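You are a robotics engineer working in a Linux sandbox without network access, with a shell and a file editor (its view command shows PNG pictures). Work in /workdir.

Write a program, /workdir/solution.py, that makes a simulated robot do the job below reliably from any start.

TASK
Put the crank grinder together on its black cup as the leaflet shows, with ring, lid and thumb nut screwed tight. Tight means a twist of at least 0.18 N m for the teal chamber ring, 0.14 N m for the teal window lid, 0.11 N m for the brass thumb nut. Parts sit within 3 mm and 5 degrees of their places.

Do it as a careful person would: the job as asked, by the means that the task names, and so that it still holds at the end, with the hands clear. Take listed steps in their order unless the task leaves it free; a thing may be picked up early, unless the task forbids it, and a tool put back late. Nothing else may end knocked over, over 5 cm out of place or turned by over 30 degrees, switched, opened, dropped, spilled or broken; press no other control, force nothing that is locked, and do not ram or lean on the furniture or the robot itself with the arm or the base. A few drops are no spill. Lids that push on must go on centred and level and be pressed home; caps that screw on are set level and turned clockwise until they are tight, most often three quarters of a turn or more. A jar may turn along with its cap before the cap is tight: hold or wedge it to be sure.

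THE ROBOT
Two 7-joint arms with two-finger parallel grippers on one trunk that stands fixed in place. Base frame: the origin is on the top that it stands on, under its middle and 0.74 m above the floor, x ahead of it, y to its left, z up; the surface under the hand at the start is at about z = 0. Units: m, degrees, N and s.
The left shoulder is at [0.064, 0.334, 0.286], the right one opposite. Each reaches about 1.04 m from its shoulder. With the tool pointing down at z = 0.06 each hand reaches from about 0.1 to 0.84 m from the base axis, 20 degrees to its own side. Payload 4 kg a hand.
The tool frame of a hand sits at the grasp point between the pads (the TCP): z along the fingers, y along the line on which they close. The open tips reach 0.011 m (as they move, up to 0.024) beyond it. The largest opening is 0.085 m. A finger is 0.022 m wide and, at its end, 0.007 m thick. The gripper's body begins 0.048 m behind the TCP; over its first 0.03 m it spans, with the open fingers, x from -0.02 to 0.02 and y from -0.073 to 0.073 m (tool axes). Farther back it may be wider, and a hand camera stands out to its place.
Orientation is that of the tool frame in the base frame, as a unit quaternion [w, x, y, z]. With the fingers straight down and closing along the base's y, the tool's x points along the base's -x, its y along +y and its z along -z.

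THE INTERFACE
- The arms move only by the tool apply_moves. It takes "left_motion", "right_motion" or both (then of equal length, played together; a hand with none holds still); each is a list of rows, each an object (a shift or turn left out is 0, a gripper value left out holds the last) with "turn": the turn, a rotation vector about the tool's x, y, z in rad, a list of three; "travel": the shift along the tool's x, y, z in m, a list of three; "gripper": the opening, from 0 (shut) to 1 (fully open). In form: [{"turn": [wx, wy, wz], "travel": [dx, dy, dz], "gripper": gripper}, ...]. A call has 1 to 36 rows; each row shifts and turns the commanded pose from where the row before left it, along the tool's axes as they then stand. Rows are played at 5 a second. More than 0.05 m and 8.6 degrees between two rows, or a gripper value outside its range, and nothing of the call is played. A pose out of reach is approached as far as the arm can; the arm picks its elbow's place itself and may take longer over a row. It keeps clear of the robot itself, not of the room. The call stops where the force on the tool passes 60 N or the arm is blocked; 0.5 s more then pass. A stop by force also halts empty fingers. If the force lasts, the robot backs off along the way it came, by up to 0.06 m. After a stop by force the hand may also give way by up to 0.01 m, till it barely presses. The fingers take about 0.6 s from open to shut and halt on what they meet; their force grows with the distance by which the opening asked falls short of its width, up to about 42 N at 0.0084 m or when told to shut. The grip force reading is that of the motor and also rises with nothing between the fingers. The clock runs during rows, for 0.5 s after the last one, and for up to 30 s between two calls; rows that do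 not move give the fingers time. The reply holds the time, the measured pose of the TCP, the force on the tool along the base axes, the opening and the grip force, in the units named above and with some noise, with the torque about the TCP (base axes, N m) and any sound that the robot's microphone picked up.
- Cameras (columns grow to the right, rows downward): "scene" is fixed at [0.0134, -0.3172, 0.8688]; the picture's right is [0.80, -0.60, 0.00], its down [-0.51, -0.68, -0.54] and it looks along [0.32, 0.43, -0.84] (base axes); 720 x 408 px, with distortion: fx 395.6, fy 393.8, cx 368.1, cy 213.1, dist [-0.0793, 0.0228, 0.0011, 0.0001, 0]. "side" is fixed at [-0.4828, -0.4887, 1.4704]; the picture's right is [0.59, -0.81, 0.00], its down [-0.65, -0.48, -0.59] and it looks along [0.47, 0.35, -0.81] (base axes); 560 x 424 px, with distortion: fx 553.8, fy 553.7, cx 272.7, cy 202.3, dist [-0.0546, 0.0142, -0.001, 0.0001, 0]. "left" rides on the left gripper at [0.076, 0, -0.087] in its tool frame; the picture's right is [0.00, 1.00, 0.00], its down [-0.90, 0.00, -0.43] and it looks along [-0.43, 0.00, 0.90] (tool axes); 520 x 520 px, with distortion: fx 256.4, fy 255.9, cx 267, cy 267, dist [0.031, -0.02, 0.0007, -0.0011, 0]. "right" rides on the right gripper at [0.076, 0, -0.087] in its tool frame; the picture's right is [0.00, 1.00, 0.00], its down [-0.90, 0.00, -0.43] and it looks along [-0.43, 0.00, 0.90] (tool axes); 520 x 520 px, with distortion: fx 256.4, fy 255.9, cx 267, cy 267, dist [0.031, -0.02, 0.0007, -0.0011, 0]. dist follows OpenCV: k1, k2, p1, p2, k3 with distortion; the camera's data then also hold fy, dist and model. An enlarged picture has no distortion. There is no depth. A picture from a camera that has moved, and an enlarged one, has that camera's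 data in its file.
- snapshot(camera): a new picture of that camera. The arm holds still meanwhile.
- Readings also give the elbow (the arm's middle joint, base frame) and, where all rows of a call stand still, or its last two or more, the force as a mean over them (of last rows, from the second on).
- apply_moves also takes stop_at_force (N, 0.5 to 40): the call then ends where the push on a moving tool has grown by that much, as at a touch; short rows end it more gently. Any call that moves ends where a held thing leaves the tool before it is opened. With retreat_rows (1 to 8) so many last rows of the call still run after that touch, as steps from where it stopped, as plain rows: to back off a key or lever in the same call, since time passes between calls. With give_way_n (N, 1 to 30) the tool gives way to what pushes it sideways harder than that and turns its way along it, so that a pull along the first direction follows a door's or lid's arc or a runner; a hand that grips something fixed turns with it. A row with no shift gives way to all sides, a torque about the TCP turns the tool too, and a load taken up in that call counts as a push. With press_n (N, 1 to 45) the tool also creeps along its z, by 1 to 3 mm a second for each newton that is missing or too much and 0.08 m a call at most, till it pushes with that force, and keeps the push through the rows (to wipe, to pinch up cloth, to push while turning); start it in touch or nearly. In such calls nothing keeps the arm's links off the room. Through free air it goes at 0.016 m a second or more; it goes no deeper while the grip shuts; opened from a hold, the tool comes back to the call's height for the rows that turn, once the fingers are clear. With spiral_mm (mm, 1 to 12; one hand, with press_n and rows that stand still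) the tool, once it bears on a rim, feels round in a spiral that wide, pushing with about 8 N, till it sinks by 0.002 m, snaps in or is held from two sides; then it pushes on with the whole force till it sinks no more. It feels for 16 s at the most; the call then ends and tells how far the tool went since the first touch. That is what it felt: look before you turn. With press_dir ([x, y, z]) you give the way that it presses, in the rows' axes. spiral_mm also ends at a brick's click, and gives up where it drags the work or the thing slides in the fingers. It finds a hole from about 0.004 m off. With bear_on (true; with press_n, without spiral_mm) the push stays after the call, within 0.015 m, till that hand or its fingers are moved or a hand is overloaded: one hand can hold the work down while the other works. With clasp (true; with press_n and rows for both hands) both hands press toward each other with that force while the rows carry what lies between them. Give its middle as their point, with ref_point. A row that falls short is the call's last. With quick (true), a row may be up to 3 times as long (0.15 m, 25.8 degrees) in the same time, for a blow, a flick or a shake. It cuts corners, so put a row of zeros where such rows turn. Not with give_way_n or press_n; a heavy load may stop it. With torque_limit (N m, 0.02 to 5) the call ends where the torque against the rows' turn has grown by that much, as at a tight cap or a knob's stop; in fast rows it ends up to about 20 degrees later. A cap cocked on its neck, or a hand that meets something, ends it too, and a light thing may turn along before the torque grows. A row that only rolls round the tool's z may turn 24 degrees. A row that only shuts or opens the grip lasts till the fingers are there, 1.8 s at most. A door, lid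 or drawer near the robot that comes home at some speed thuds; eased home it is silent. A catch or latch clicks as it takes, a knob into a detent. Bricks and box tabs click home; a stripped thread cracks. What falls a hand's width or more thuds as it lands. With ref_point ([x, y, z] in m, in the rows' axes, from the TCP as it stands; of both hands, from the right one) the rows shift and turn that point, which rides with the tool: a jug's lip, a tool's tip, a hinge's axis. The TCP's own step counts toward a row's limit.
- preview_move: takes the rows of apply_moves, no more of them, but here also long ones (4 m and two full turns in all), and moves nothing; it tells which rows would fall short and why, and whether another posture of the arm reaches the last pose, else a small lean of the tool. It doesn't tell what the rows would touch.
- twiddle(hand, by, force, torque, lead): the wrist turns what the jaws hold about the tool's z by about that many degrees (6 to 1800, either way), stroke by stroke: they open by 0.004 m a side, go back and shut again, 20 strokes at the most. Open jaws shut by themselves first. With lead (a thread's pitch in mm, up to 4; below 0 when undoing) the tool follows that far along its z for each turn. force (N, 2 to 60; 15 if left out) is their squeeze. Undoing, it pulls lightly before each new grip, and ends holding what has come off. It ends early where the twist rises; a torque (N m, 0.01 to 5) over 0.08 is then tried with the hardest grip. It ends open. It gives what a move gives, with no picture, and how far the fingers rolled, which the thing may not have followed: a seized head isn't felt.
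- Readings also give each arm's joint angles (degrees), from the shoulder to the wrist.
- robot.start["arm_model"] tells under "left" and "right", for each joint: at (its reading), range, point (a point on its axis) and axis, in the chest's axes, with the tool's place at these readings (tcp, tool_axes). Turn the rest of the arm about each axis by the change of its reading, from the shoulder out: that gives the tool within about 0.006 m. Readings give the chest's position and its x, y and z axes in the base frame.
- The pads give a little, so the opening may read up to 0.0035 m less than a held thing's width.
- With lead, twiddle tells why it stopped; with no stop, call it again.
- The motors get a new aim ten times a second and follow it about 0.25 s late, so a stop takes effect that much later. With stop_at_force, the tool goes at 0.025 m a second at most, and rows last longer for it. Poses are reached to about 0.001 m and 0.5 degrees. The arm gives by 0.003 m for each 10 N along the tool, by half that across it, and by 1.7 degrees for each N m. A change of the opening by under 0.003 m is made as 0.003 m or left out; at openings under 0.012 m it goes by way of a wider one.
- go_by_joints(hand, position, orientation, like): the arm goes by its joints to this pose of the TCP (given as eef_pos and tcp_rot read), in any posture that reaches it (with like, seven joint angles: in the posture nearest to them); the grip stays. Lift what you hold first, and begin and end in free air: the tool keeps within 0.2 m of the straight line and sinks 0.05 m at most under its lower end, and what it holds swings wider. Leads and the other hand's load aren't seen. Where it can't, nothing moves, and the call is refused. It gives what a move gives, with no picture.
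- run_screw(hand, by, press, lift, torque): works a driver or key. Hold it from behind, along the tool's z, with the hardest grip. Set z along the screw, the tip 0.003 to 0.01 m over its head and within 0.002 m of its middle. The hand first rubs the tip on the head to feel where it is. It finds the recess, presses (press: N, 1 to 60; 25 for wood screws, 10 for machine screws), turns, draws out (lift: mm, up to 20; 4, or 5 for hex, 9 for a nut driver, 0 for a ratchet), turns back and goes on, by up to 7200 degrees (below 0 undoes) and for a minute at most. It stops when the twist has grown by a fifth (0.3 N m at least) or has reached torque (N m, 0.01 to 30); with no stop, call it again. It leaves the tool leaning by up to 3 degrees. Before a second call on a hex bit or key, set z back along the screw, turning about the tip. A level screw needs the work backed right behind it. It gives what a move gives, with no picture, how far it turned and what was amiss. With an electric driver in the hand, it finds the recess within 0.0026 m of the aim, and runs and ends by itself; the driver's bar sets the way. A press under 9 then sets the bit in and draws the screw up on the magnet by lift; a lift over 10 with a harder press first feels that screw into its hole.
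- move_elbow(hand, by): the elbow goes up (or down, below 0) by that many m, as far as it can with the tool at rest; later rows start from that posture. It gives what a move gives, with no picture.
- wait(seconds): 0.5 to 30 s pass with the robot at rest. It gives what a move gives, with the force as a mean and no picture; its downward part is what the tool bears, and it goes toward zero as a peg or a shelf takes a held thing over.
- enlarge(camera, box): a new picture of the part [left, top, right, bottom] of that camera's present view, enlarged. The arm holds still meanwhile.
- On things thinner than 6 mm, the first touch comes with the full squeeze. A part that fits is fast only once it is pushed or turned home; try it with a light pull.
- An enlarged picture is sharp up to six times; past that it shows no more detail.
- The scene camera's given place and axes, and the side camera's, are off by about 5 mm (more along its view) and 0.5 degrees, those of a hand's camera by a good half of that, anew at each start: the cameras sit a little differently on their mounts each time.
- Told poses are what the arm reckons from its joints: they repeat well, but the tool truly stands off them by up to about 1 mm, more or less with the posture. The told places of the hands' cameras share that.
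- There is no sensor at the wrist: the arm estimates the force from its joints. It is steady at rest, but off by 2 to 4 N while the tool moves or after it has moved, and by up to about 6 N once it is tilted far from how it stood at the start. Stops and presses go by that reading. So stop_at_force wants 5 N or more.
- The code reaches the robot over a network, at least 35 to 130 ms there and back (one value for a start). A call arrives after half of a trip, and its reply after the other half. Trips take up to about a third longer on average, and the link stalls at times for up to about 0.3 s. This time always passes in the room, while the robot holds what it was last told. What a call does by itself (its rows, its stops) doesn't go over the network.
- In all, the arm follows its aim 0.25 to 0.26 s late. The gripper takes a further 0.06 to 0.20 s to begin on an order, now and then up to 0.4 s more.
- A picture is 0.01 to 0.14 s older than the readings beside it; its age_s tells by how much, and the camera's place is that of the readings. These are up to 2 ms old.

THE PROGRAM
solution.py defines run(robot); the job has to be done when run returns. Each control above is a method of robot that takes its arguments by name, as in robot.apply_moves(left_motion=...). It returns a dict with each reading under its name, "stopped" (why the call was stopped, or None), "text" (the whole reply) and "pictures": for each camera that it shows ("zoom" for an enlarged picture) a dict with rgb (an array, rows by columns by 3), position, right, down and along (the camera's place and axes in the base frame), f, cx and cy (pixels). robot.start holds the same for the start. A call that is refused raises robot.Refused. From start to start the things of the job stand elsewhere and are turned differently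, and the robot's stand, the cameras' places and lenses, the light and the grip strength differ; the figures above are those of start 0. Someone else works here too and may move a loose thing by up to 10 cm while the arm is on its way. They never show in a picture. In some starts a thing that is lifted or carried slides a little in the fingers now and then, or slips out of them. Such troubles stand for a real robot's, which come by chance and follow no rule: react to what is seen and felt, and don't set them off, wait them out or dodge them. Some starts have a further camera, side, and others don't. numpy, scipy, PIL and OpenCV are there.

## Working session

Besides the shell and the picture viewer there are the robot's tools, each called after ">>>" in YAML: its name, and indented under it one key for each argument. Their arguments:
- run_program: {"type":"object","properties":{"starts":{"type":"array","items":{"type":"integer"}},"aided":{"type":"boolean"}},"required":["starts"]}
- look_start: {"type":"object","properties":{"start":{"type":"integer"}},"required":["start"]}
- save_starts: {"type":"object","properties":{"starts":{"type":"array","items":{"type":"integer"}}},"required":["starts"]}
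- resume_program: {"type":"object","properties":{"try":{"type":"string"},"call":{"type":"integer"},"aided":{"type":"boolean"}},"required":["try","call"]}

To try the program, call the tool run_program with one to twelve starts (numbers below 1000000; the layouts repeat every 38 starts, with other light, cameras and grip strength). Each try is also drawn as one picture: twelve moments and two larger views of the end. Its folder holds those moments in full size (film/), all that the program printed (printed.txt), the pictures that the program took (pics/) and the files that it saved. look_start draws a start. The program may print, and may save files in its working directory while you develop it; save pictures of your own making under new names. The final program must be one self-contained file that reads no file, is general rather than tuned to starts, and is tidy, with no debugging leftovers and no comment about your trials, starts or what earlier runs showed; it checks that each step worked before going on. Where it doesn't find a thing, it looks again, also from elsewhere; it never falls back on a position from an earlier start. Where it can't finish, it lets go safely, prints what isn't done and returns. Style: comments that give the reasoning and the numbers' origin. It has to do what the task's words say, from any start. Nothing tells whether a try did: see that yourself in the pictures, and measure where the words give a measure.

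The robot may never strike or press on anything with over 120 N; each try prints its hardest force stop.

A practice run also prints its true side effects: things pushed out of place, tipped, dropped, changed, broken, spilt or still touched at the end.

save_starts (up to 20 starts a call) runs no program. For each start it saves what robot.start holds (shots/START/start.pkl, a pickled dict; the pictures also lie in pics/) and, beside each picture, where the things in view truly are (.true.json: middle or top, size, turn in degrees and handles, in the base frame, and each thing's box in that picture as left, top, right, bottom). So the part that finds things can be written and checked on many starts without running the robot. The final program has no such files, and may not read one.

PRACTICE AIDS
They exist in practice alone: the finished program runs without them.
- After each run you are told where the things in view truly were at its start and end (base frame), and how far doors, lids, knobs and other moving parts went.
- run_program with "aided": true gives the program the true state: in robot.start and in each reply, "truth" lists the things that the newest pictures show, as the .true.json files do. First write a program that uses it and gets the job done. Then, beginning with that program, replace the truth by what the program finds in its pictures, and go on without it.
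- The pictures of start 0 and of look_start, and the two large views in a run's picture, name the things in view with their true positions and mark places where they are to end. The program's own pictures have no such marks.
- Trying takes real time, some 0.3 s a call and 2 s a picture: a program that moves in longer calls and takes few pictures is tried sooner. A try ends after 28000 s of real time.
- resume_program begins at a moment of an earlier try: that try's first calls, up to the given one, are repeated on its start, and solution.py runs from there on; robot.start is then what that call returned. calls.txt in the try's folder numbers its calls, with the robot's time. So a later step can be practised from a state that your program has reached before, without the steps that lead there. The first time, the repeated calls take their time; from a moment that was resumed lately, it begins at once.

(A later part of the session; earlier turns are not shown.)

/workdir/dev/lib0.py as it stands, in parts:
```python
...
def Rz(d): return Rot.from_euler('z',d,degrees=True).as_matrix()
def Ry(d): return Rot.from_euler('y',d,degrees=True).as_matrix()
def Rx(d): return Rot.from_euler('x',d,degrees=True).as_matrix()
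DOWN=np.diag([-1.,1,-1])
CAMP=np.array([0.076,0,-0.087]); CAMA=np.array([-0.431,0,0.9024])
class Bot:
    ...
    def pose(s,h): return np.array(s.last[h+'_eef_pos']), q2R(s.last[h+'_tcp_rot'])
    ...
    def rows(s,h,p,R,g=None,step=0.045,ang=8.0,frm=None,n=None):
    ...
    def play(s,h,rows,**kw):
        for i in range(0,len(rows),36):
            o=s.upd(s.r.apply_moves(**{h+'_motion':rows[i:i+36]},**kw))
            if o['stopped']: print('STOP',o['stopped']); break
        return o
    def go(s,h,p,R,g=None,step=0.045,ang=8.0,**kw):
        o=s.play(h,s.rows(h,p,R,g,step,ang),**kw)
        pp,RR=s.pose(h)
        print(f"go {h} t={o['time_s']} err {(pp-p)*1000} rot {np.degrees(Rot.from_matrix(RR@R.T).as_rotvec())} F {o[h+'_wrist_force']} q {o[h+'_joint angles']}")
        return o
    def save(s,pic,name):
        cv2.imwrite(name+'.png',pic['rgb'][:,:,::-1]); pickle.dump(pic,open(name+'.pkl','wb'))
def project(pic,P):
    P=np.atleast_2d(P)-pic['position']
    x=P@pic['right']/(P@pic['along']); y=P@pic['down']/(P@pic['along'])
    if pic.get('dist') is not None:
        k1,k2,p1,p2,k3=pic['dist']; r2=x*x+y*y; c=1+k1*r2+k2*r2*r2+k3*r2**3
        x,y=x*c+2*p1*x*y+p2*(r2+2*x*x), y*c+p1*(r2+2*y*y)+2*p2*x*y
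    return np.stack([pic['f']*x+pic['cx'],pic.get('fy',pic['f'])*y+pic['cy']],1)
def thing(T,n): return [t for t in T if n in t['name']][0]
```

View /tmp/m.png

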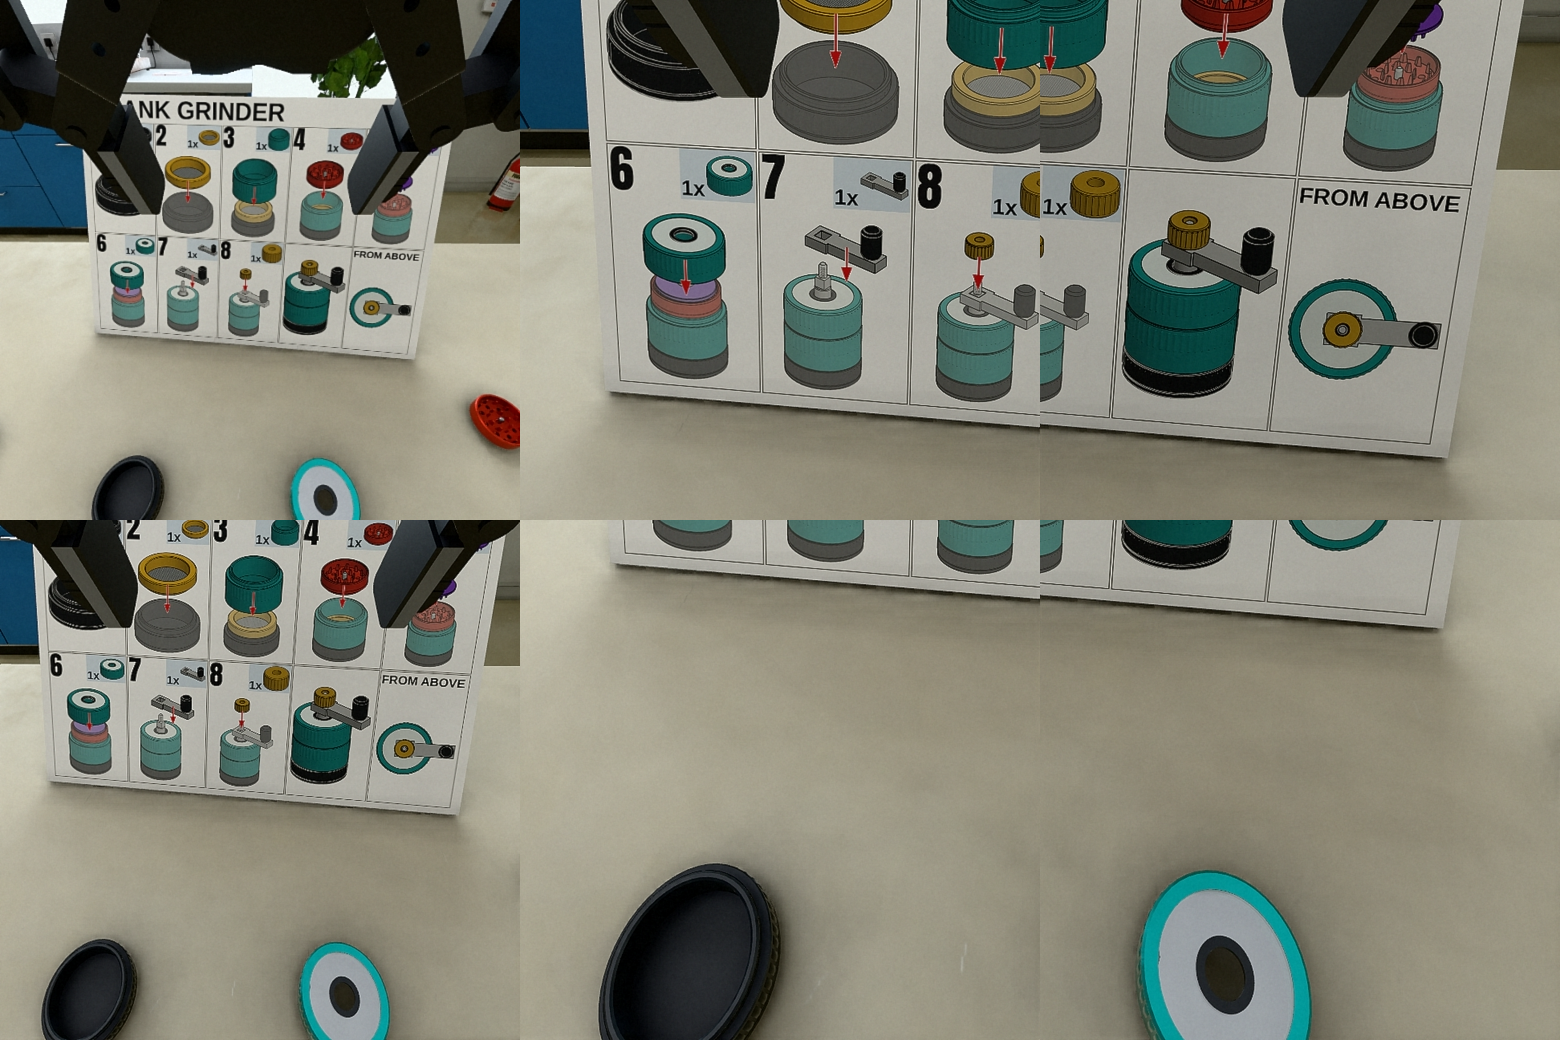

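View /tmp/p0.png

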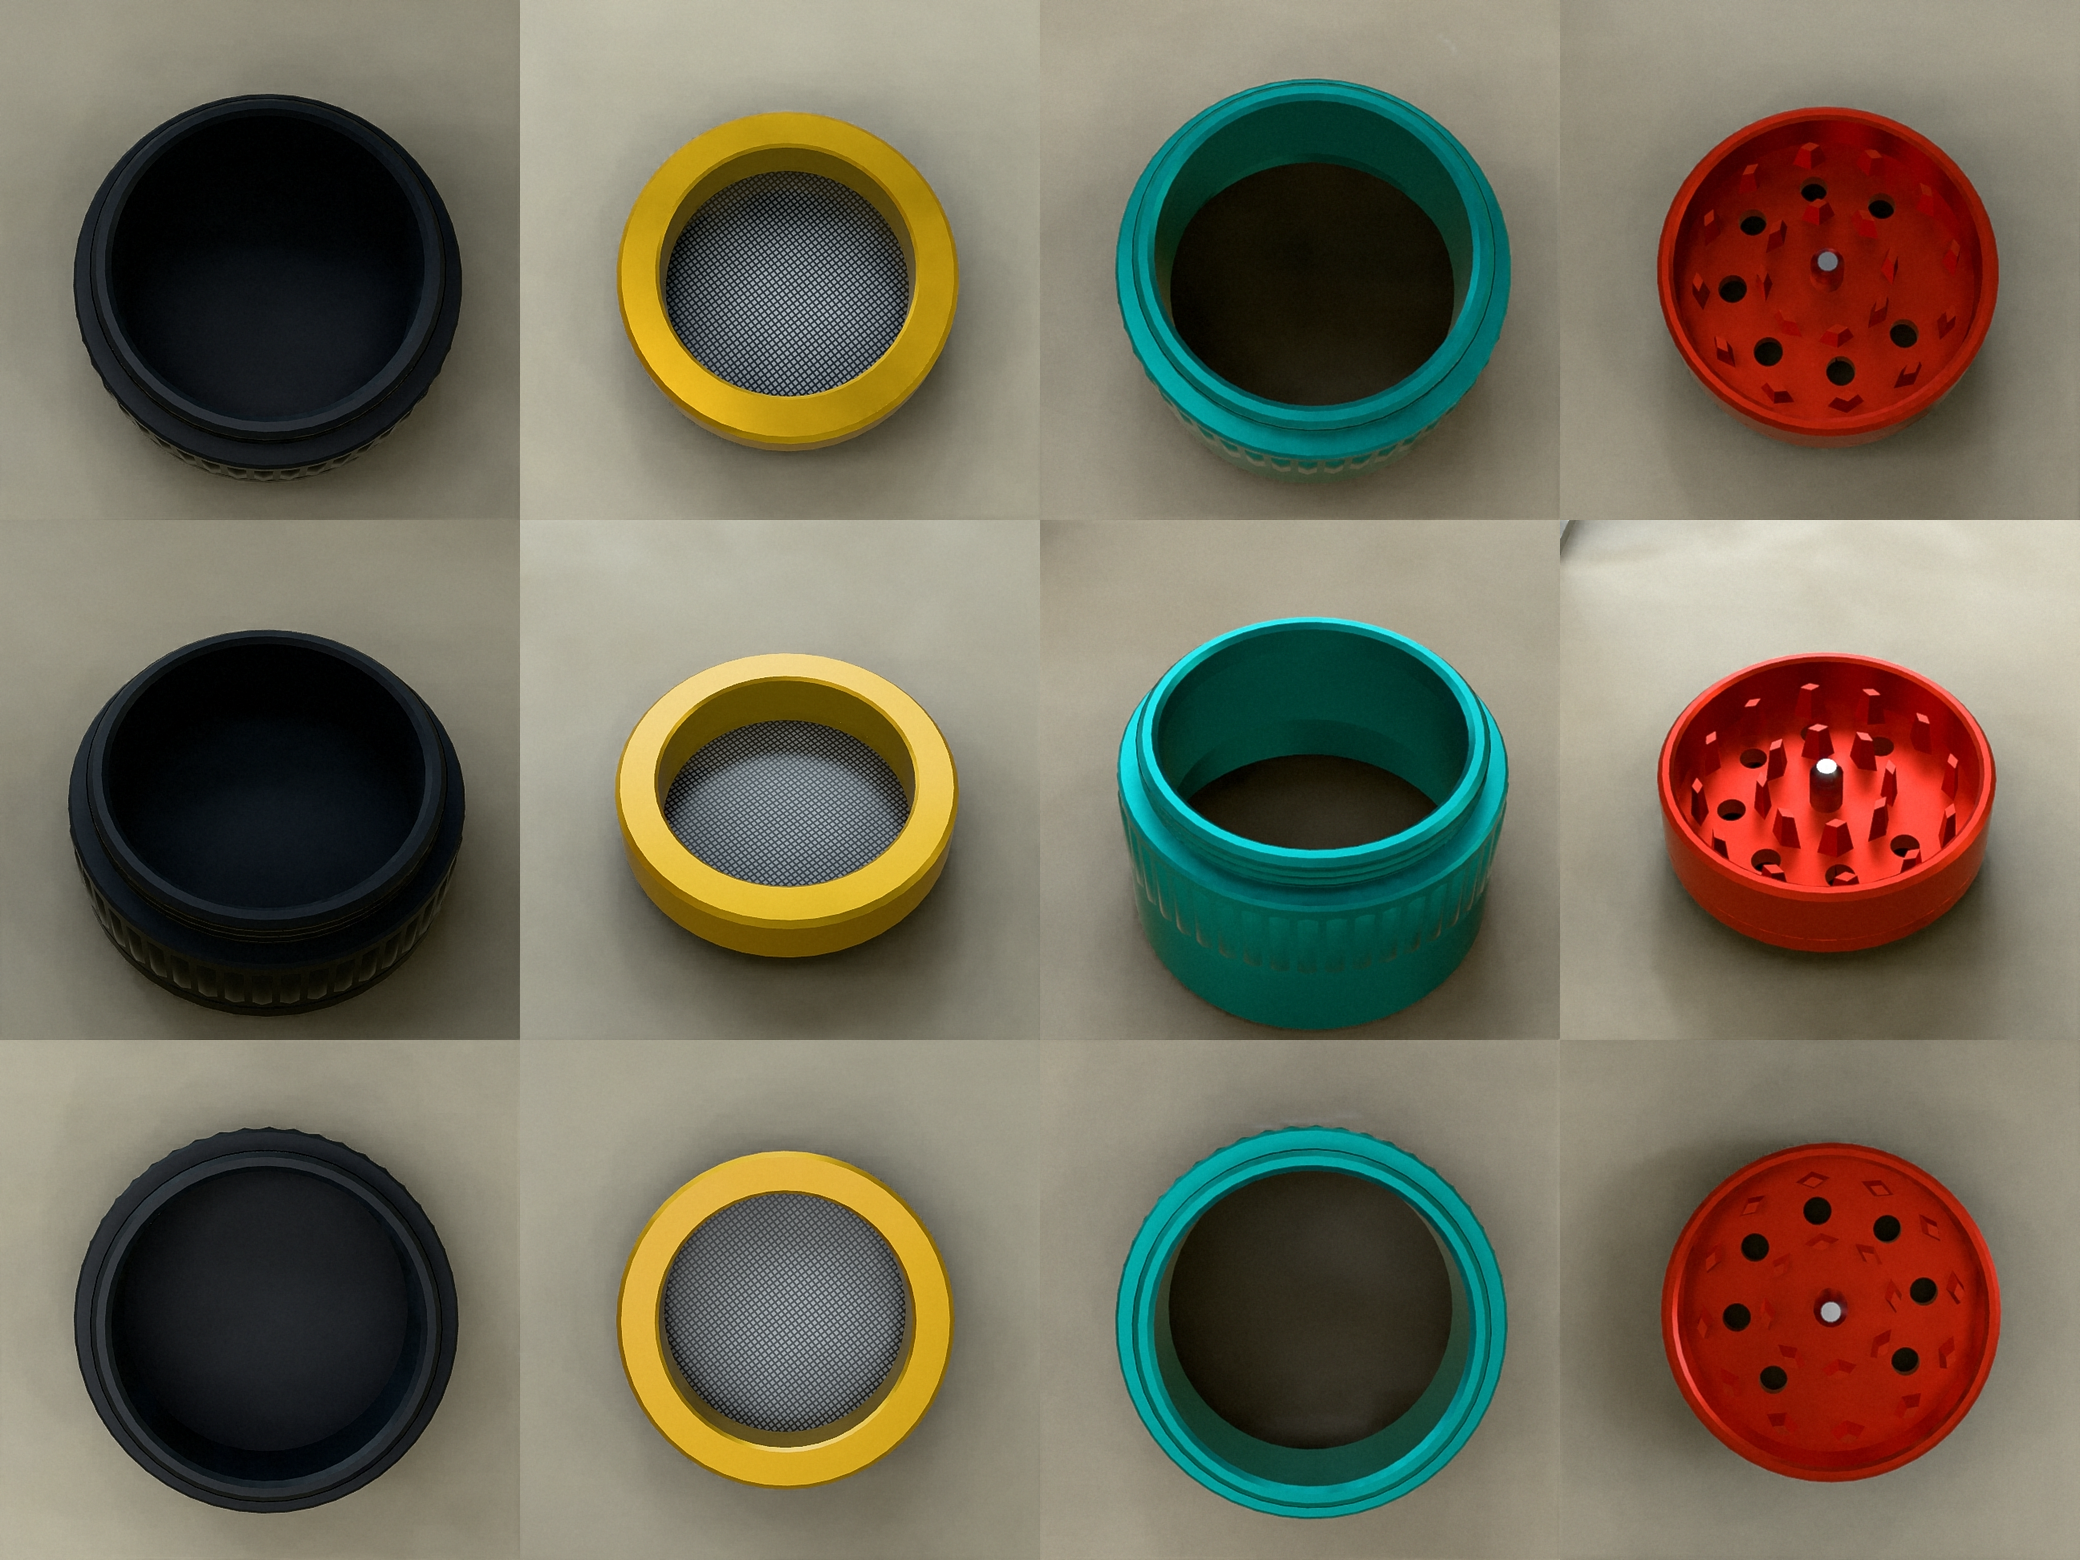

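View /tmp/p1.png

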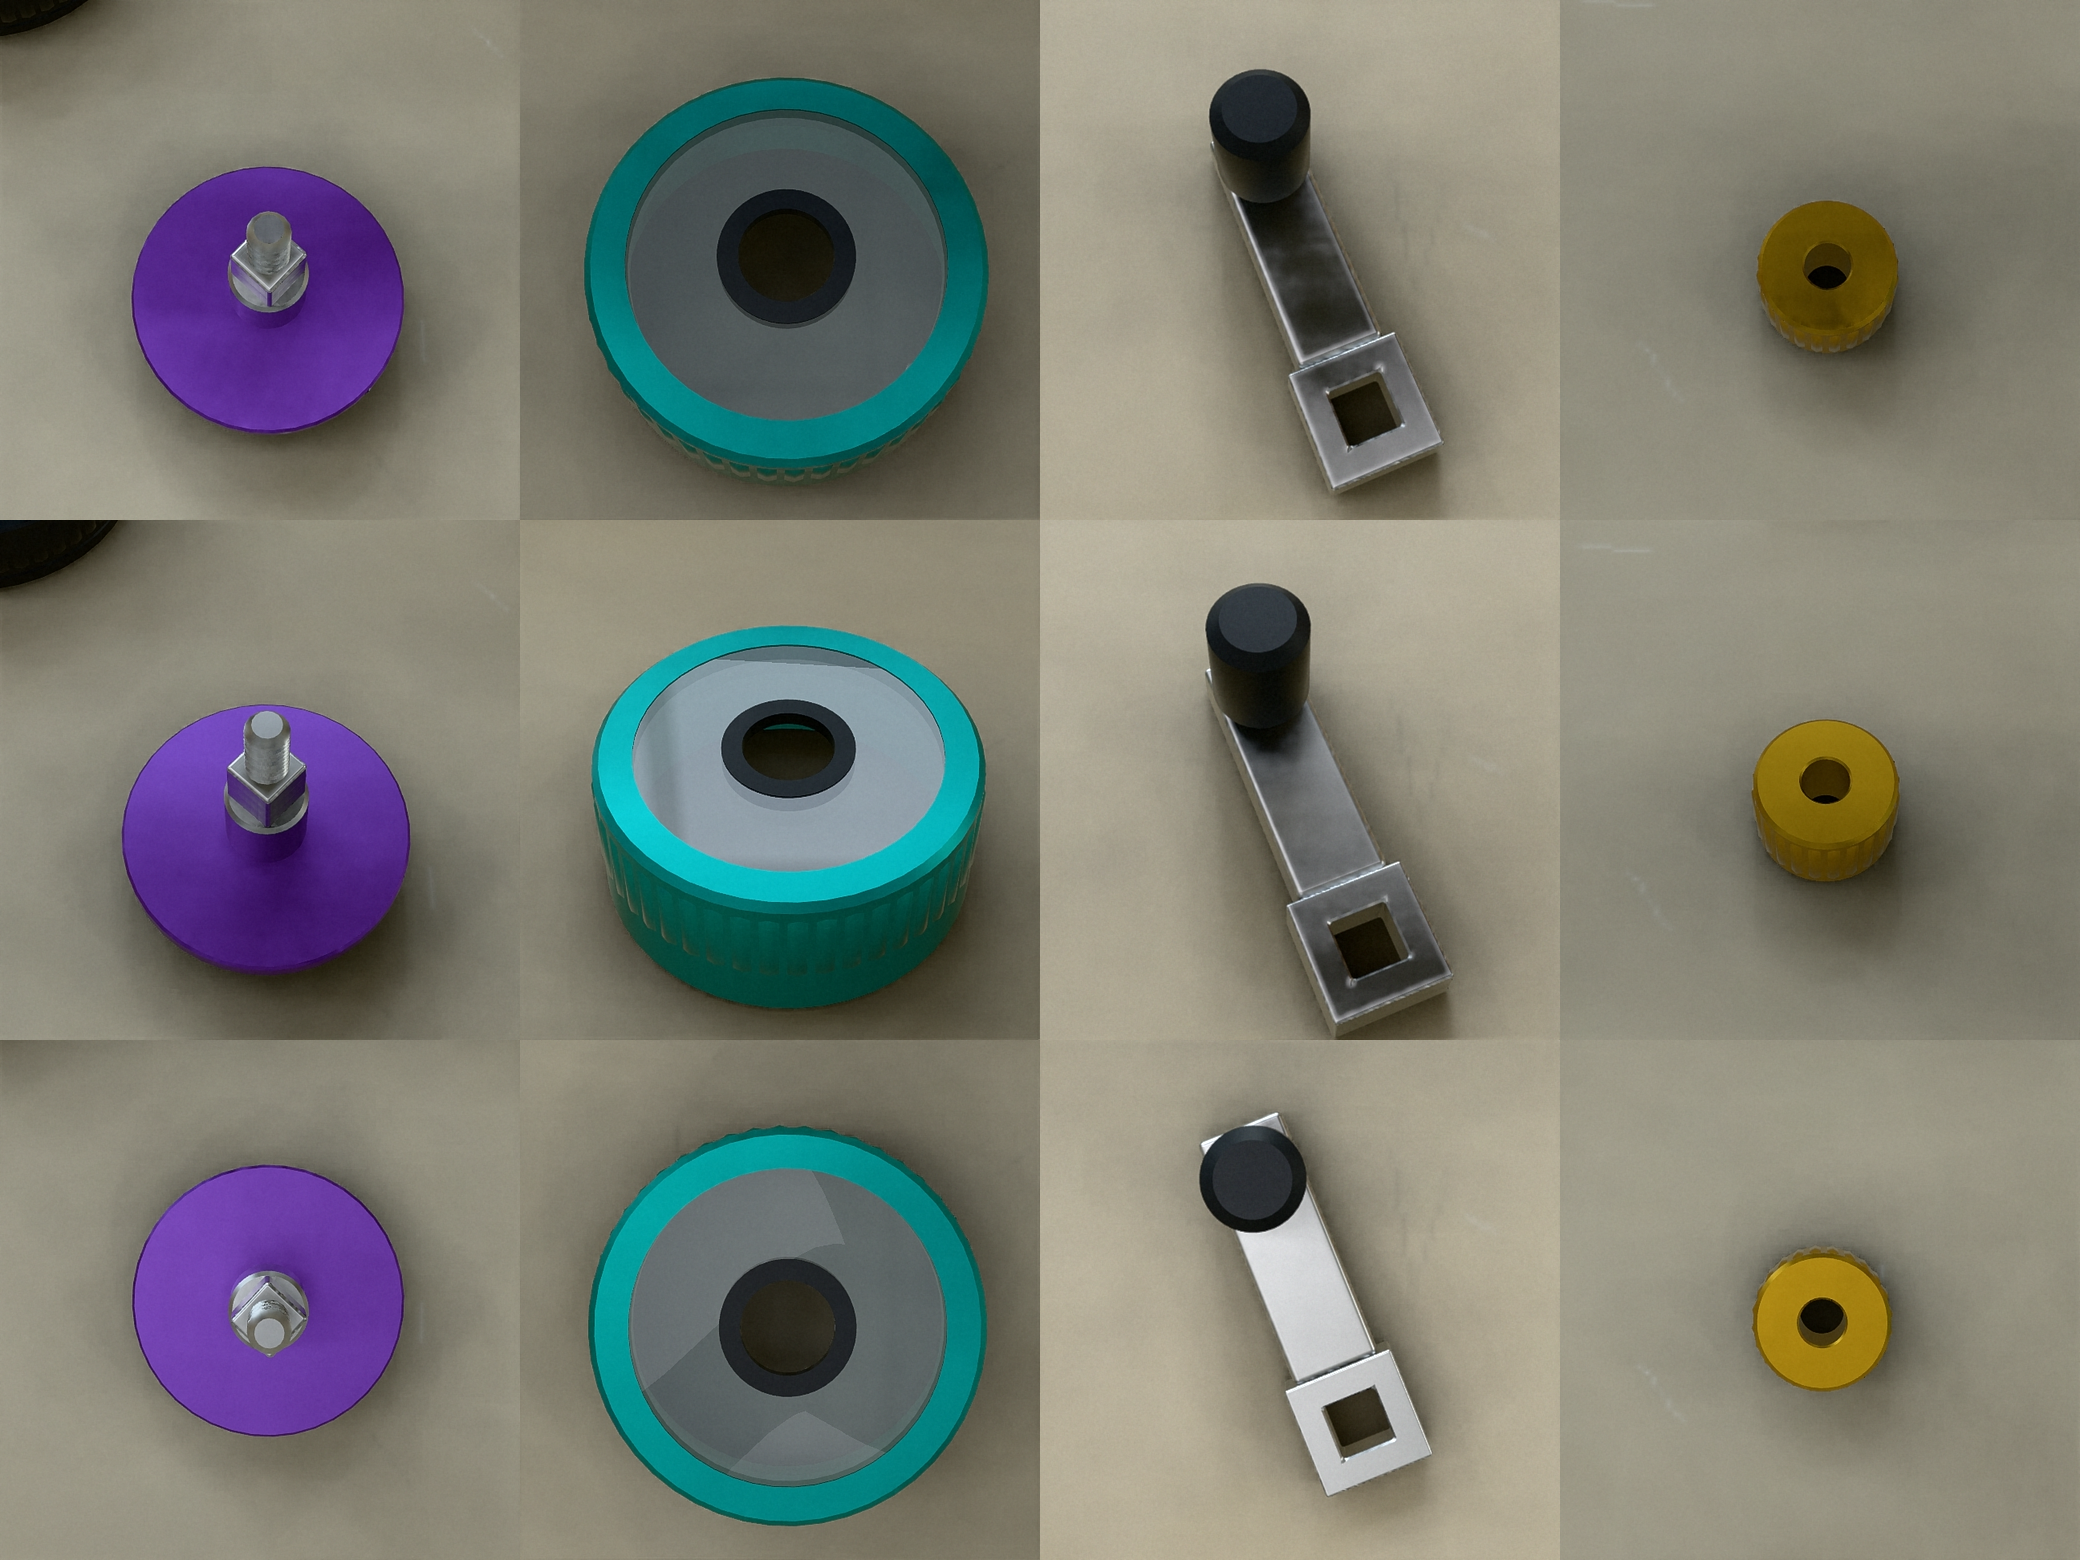

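```bash
cd /workdir && cat > dev/kin0.py <<'EOF'
class Kin:
    def __init__(s,start,h):
        m=start['arm_model'][h]; C=np.array(start['chest axes']).T; o=np.array(start['chest position'])
        s.at=np.array(m['at']); s.rng=np.array(m['range'])
        s.pt=np.array(m['point'])@C.T+o; s.ax=np.array(m['axis'])@C.T; s.ax/=np.linalg.norm(s.ax,axis=1)[:,None]
        s.tcp=C@np.array(m['tcp'])+o; s.R=C@np.array(m['tool_axes']).T
    def fk(s,q):
        R=np.eye(3); t=np.zeros(3); P=[];A=[]
        for i in range(7):
            P.append(R@s.pt[i]+t); A.append(R@s.ax[i])
            r=cv2.Rodrigues(s.ax[i]*np.radians(q[i]-s.at[i]))[0]
            t=t+R@(s.pt[i]-r@s.pt[i]); R=R@r
        return R@s.tcp+t,R@s.R,np.array(P),np.array(A)
    def ik(s,p,R,q0,it=80):
        q=np.array(q0,float)
        for i in range(it):
            pp,RR,P,A=s.fk(q)
            e=np.r_[p-pp,0.3*Rot.from_matrix(R@RR.T).as_rotvec()]
            if np.linalg.norm(e)<2e-4: return q
            J=np.vstack([np.cross(A,pp-P).T,0.3*A.T])
            d=np.degrees(J.T@np.linalg.solve(J@J.T+1e-4*np.eye(6),e))
            d*=min(1,20/np.abs(d).max())
            q=np.clip(q+d,s.rng[:,0]+3,s.rng[:,1]-3)
        return None
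def tip(gap): return 0.011+np.sqrt(0.0575**2-(0.037-(0.0852-gap)/2)**2)-0.044
EOF
cat > dev/e2.py <<'EOF'
def look(b,h,c,name,half=0.04):
    p0,R=b.pose(h); cp=p0+R@CAMP
    pic=dict(position=cp,right=R@np.array([0,1.,0]),down=R@np.array([-0.9024,0,-0.431]),along=R@CAMA,f=256.4,cx=267,cy=267)
    u=project(pic,c)[0]; w=256*half/((c-cp)@pic['along'])
    o=b.r.enlarge(camera=h,box=[int(u[0]-w),int(u[1]-w),int(u[0]+w),int(u[1]+w)]); b.save(o['pictures']['zoom'],name)
def run(robot):
    b=Bot(robot); T=robot.start['truth']
    b.go('right',[0.36,-0.25,0.30],DOWN)
    b.go('left',[0.36,0.30,0.30],DOWN)
    # right camera looks level along +y
    RO=Rz(90)@Ry(-64.5)@DOWN
    cam=np.array([0.30,0.02,0.22])
    o=robot.preview_move(right_motion=b.rows('right',cam-RO@CAMP,RO)); print(o)
    for h,oh,sg,names in (('left','right',1,[('screen',.049,.005),('rotor',.012,.017),('lid',.056,.008),('nut',.02,.002),('cup',.056,.004),('ring',.056,.015)]),('right','left',-1,[('plate',.049,.007),('crank',.012,.001)])):
        RO=Rz(90*sg)@Ry(-64.5)@DOWN
        cam=np.array([0.28,-0.05*sg,0.22])
        if sg<0:
            b.go('right',[0.36,-0.25,0.30],DOWN)
        b.go(oh,cam-RO@CAMP+[0,-0.15*sg,0],RO)
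        for n,w,zt in names:
            t=thing(T,n); c=np.array(t['centre']); R=DOWN
            if n=='crank': R=Rz(t['yaw'])@DOWN
            g=min(1,(w+0.02)/0.085)
            b.go(h,[c[0],c[1],0.10],R,g)
            pg=np.array([c[0],c[1],zt+tip(w)])
            b.go(h,pg,R,step=0.02); b.go(h,pg,R)
            o=b.play(h,[{'gripper':0}]); print(n,'gap',o[h+'_finger_gap'],o[h+'_grip_force'],o[h+'_wrist_force'],b.pose(h)[0])
            look(b,h,c,n+'_own0')
            b.go(h,[c[0],c[1],0.10],R)
            ps=np.array([0.28,0.13*sg,0.22+0.015+tip(w)-0.02])
            RS=Rz(-90*sg)@DOWN if n!='crank' else DOWN
            b.go(h,ps,RS)
            b.go(oh,cam-RO@CAMP+[0,-0.0*sg,0],RO)
            pp,RR=b.pose(h); look(b,oh,pp+RR[:,2]*(tip(w)-0.003),n+'_side',0.035)
            look(b,h,pp+RR[:,2]*(tip(w)-0.003),n+'_own1')
            pickle.dump(b.pose(h),open(n+'_pose.pkl','wb'))
            b.go(h,ps,Rx(-40*sg)@RS)
            pp,RR=b.pose(h); look(b,oh,pp+RR[:,2]*(tip(w)-0.003),n+'_under',0.035)
            pickle.dump(b.pose(h),open(n+'_pose2.pkl','wb'))
            b.go(oh,cam-RO@CAMP+[0,-0.15*sg,0],RO)
            b.go(h,[c[0],c[1],0.10],R)
            b.go(h,pg+[0,0,0.001],R,step=0.02)
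            b.play(h,[{'gripper':g}])
            b.go(h,[c[0],c[1],0.10],R)
        b.go(h,[0.36,0.30*sg,0.30],DOWN)
EOF
cat dev/lib0.py dev/kin0.py dev/e2.py > solution.py
```

```text
(no output)
```

>>> run_program:
  starts: [0]
  aided: true

```text
start 0: the program ran to its end; ended at 195 s after 144 calls; force stops 0; side effects: none; picture: runs/004_start0/film.png
truly, at the start (base frame, m): black catch cup middle [0.354, 0.243, 0.011], turned -9.0 degrees; gold sifting screen middle [0.383, 0.421, 0.006], turned -52.0 degrees; red toothed plate middle [0.413, -0.121, 0.008], turned -172.0 degrees; purple rotor middle [0.274, 0.189, 0.021], turned 47.0 degrees; grinder crank middle [0.19, -0.154, 0.015], turned 22.0 degrees; teal chamber ring middle [0.238, -0.024, 0.017], turned 103.0 degrees; teal window lid middle [0.352, 0.076, 0.011], turned -58.0 degrees; brass thumb nut middle [0.242, 0.075, 0.006], turned -39.0 degrees; leaflet middle [0.596, 0.135, 0.133], turned -95.0 degrees; stock carton middle [0.3, 0.63, 0.045], turned -93.0 degrees; stock carton middle [0.3, -0.37, 0.045], turned -87.0 degrees
truly, at the end (base frame, m): black catch cup middle [0.353, 0.243, 0.011], turned -9.0 degrees; gold sifting screen middle [0.383, 0.42, 0.006], turned -53.0 degrees; red toothed plate middle [0.414, -0.121, 0.008], turned -169.0 degrees; purple rotor middle [0.186, 0.169, 0.021], turned 46.0 degrees; grinder crank middle [0.19, -0.154, 0.015], turned 22.0 degrees; teal chamber ring middle [0.238, -0.024, 0.017], turned 103.0 degrees; teal window lid middle [0.408, 0.023, 0.011], turned 149.0 degrees; brass thumb nut middle [0.241, 0.074, 0.006], turned -41.0 degrees; stock carton middle [0.3, -0.37, 0.045], turned -87.0 degrees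; leaflet middle [0.596, 0.135, 0.133], turned -95.0 degrees
 q [159.9, -18.4, 175.2, 145.0, -66.9, 68.6, -17.9]
go right t=166.5 err [0.5    0.4    0.4949] rot [ 0.0493  0.2633 -0.2493] F [-0.6, -1.2, -0.8] q [-39.8, 80.7, -132.4, 135.3, 62.1, 72.2, 163.3]
go left t=168.1 err [ 0.6    -0.0562  0.558 ] rot [ 0.1111  0.1192 -0.2669] F [-1.2, 1.5, -0.5] q [160.0, -18.2, 175.0, 144.8, -66.9, 68.6, -18.3]
go right t=171.3 err [ 0.7  1.2 -0.5] rot [-0.1146  0.1146  0.2292] F [1.1, -0.5, -0.6] q [-13.0, 62.8, -82.5, 108.5, 65.7, 75.4, 89.8]
go right t=172.7 err [0.1    0.2    0.5949] rot [ 0.2292 -0.2292  0.3438] F [1.0, -2.3, -0.9] q [-11.4, 69.0, -75.8, 112.0, 75.0, 69.6, 85.1]
go right t=175.1 err [-0.6  0.1  0.4] rot [-0.1146 -0.1146  0.4584] F [0.9, 0.3, 0.3] q [-13.3, 62.6, -82.7, 109.0, 65.8, 75.2, 89.7]
go right t=176.9 err [-0.4 -0.8  0.4] rot [ 0.0437 -0.2249 -0.0991] F [0.9, -1.2, -1.7] q [-2.1, 52.5, -93.3, 142.2, 62.9, 63.2, 67.2]
go right t=178.3 err [ 0.9     3.     18.7014] rot [-0.4686  0.6093 -0.2116] F [-0.8, -2.9, -2.1] q [4.8, 65.3, -85.8, 144.9, 77.7, 67.4, 55.6]
go right t=179.1 err [ 1.4     3.7    14.6014] rot [-0.4686  0.6093 -0.2116] F [-0.5, -2.9, -2.5] q [5.2, 66.9, -85.9, 144.9, 78.7, 68.7, 54.7]
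crank gap 0.0 30.5 [-0.5, -2.9, -2.4] [ 0.1914 -0.1503  0.0402]
go right t=181.4 err [-0.1 -0.5 -0.2] rot [ 0.2468 -0.0688  0.3727] F [0.1, -1.0, -1.8] q [-1.0, 59.0, -98.4, 142.2, 64.2, 70.6, 63.2]
go right t=182.8 err [0.     0.     0.5014] rot [-0.1146  0.1146 -0.2292] F [-1.6, -2.7, 0.0] q [-15.8, 51.1, -109.2, 114.8, 47.2, 88.3, 74.5]
go left t=184.3 err [  2.7    140.7438   0.758 ] rot [ 0.1542  0.0759 -0.3353] F [-3.3, 1.4, 0.7] q [161.1, -18.3, 173.3, 144.7, -69.1, 67.4, -18.7]
go right t=186.3 err [0.5    0.2    0.9014] rot [-0.0142 -0.0685 -0.1468] F [-0.1, -0.9, 1.4] q [-43.0, 77.2, -129.7, 135.1, 60.3, 67.4, 76.8]
go left t=188.0 err [0.4    0.1438 0.858 ] rot [ 0.1111  0.1192 -0.2669] F [-1.6, 0.5, 1.1] q [159.0, -18.2, 173.8, 144.9, -66.9, 68.2, -18.4]
go right t=189.8 err [ 0.9 -0.2 -0.3] rot [ 0.0219 -0.1125  0.1477] F [-0.1, -0.8, 0.1] q [-0.9, 59.1, -98.2, 142.0, 64.2, 70.8, 63.2]
go right t=191.0 err [ 0.4     1.2    27.3014] rot [0.0688 0.2469 0.1477] F [0.4, -0.3, 0.5] q [3.8, 61.6, -85.9, 145.1, 75.7, 64.6, 57.5]
go right t=193.2 err [ 0.3 -0.1  0.3] rot [0.0906 0.1343 0.0133] F [0.7, 0.0, -2.3] q [-1.9, 55.7, -95.6, 141.9, 63.4, 66.7, 65.8]
go right t=195.2 err [-0.2  1.3  0.9] rot [-0.1146  0.1146  0.    ] F [1.4, -0.2, -1.5] q [-49.5, 52.5, -118.0, 106.1, 45.5, 101.0, 109.2]
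```

```bash
cd /workdir/runs/004_start0; grep -v '^go' printed.txt | cut -c1-700; awk '/^go/' printed.txt | python3 -c "
import sys,re
for l in sys.stdin:
    e=[float(x) for x in re.search(r'err \[(.*?)\]',l).group(1).split()]
    if max(map(abs,e))>2.5: print(l.strip()[:170])
"; cat > /workdir/dev/mont.py <<'EOF'
import sys,cv2,numpy as np
def mont(files,cols,size=400,out='/tmp/m.png',rot=False):
    ims=[]
    for f in files:
        i=cv2.imread(f) if isinstance(f,str) else f
        o=np.zeros((size,size,3),np.uint8)
        if i is not None:
            if rot: i=cv2.rotate(i,cv2.ROTATE_180)
            k=size/max(i.shape[:2]); i=cv2.resize(i,None,fx=k,fy=k,interpolation=cv2.INTER_AREA); o[:i.shape[0],:i.shape[1]]=i[:size,:size]
        if isinstance(f,str): cv2.putText(o,f.split('/')[-1][:-4],(3,14),0,0.5,(0,255,255),1)
        ims.append(o)
    while len(ims)%cols: ims.append(np.zeros((size,size,3),np.uint8))
    cv2.imwrite(out,np.vstack([np.hstack(ims[i:i+cols]) for i in range(0,len(ims),cols)]))
if __name__=='__main__':
    a=sys.argv[1:]; rot='-r' in a; a=[x for x in a if x!='-r']
    mont(a[2:],int(a[0]),int(a[1]),rot=rot)
EOF
python3 /workdir/dev/mont.py -r 4 420 $(for n in screen rotor lid nut cup ring plate crank; do echo ${n}_side.png ${n}_under.png; done)
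```

```text
{'stopped': None, 'text': 'every row is in reach', 'every row is in reach': '', 'truth': [{'name': 'black catch cup', 'centre': [0.354, 0.243, 0.011], 'size': [0.056, 0.056, 0.021], 'yaw': -9.0, 'tilt': 0, 'foot_top_z': [0.0, 0.021]}, {'name': 'gold sifting screen', 'centre': [0.383, 0.421, 0.006], 'size': [0.049, 0.049, 0.012], 'yaw': -52.0, 'tilt': 0, 'foot_top_z': [0.0, 0.012]}, {'name': 'red toothed plate', 'centre': [0.413, -0.121, 0.008], 'size': [0.049, 0.049, 0.016], 'yaw': -172.0, 'tilt': 0, 'foot_top_z': [0.0, 0.016]}, {'name': 'purple rotor', 'centre': [0.274, 0.189, 0.021], 'size': [0.043, 0.043, 0.041], 'yaw': 47.0, 'tilt': 0, 'foot_top_z': [0.0, 0.041]}, {'name': 'grinder crank
screen gap 0.0488 41.6 [0.7, 1.2, 0.2] [0.3827 0.4212 0.0267]
rotor gap 0.0 34.1 [0.6, 1.0, 0.5] [0.3261 0.3045 0.0901]
lid gap 0.0553 41.7 [-1.0, -0.1, -0.8] [0.353  0.0762 0.028 ]
STOP stopped in row 2 (left hand): the held thing left the tool; the commanded pose is now the measured one
nut gap 0.0196 41.9 [0.2, 1.5, 0.1] [0.242  0.0744 0.0271]
cup gap 0.0553 41.5 [0.3, -1.2, 0.8] [0.3547 0.2432 0.0243]
ring gap 0.0 31.4 [1.2, 1.9, 0.9] [0.2587 0.024  0.0926]
plate gap 0.0488 41.4 [0.5, -1.1, 0.2] [ 0.4126 -0.1209  0.0281]
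crank gap 0.0 30.5 [-0.5, -2.9, -2.4] [ 0.1914 -0.1503  0.0402]
go left t=34.8 err [ 63.  136.3   0.1] rot [-0.8021  0.1146 -0.5729] F [1.1, 2.1, -0.8] q [171.1, -17.8, 175.5, 134.2, 1.2, 28.3, -175.9]
go left t=35.8 err [ 56.     124.      52.1014] rot [-1.6042  0.     -0.5729] F [0.9, 2.1, 0.8] q [172.3, -18.3, 174.9, 135.9, -0.1, 26.0, -176.5]
go left t=36.6 err [ 52.1    115.4     48.6014] rot [-2.2915  0.     -0.5729] F [0.8, 1.4, 0.6] q [172.9, -18.6, 174.3, 136.9, -1.2, 24.7, -176.5]
go left t=38.7 err [ 47.7 104.7  -8.6] rot [-2.635  -0.4583 -1.1457] F [0.0, 1.1, -1.5] q [175.3, -17.9, 175.0, 137.8, -2.7, 24.0, -176.5]
go left t=123.9 err [23.7 53.6  0.2] rot [ 0.     -0.2292  0.    ] F [-0.7, 2.5, -0.9] q [106.7, 53.3, 84.6, 121.1, -59.4, 68.0, -173.4]
go left t=124.7 err [20.6    47.9    57.5426] rot [ 0.1146  0.1146 -0.1146] F [1.3, 1.8, 0.8] q [106.4, 52.9, 81.9, 120.8, -59.7, 66.1, -174.8]
go left t=125.5 err [20.7    47.9    57.7426] rot [ 0.      0.1146 -0.1146] F [1.2, 1.9, 1.0] q [106.4, 52.9, 81.9, 120.9, -59.7, 66.1, -174.7]
go left t=128.0 err [20.7 47.9 -7.4] rot [ 0.      0.1146 -0.1146] F [1.3, 1.9, 0.9] q [106.4, 52.9, 81.9, 120.9, -59.7, 66.1, -174.7]
go left t=139.4 err [ 5.1 16.  14.6] rot [-3.3269 -3.4416 -9.5217] F [0.7, 1.8, 0.3] q [112.1, 44.5, 77.8, 120.6, -55.6, 57.2, -175.5]
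go left t=140.2 err [ 5.1    16.2    78.9426] rot [-3.4415 -3.4415 -9.5216] F [0.7, 1.8, 0.2] q [112.1, 44.4, 77.9, 120.7, -55.7, 57.1, -175.3]
go left t=142.3 err [ 5.1 16.1 15. ] rot [-3.4415 -3.4415 -9.5216] F [0.6, 1.8, 0.2] q [112.1, 44.4, 77.9, 120.7, -55.7, 57.1, -175.3]
go left t=164.7 err [  0.     150.6438  -0.342 ] rot [ 0.1111  0.1192 -0.2669] F [-0.8, 1.6, -0.2] q [159.9, -18.4, 175.2, 145.0, -66.9, 68.6, -17.9]
go right t=178.3 err [ 0.9     3.     18.7014] rot [-0.4686  0.6093 -0.2116] F [-0.8, -2.9, -2.1] q [4.8, 65.3, -85.8, 144.9, 77.7, 67.4, 55.6]
go right t=179.1 err [ 1.4     3.7    14.6014] rot [-0.4686  0.6093 -0.2116] F [-0.5, -2.9, -2.5] q [5.2, 66.9, -85.9, 144.9, 78.7, 68.7, 54.7]
go left t=184.3 err [  2.7    140.7438   0.758 ] rot [ 0.1542  0.0759 -0.3353] F [-3.3, 1.4, 0.7] q [161.1, -18.3, 173.3, 144.7, -69.1, 67.4, -18.7]
go right t=191.0 err [ 0.4     1.2    27.3014] rot [0.0688 0.2469 0.1477] F [0.4, -0.3, 0.5] q [3.8, 61.6, -85.9, 145.1, 75.7, 64.6, 57.5]
```

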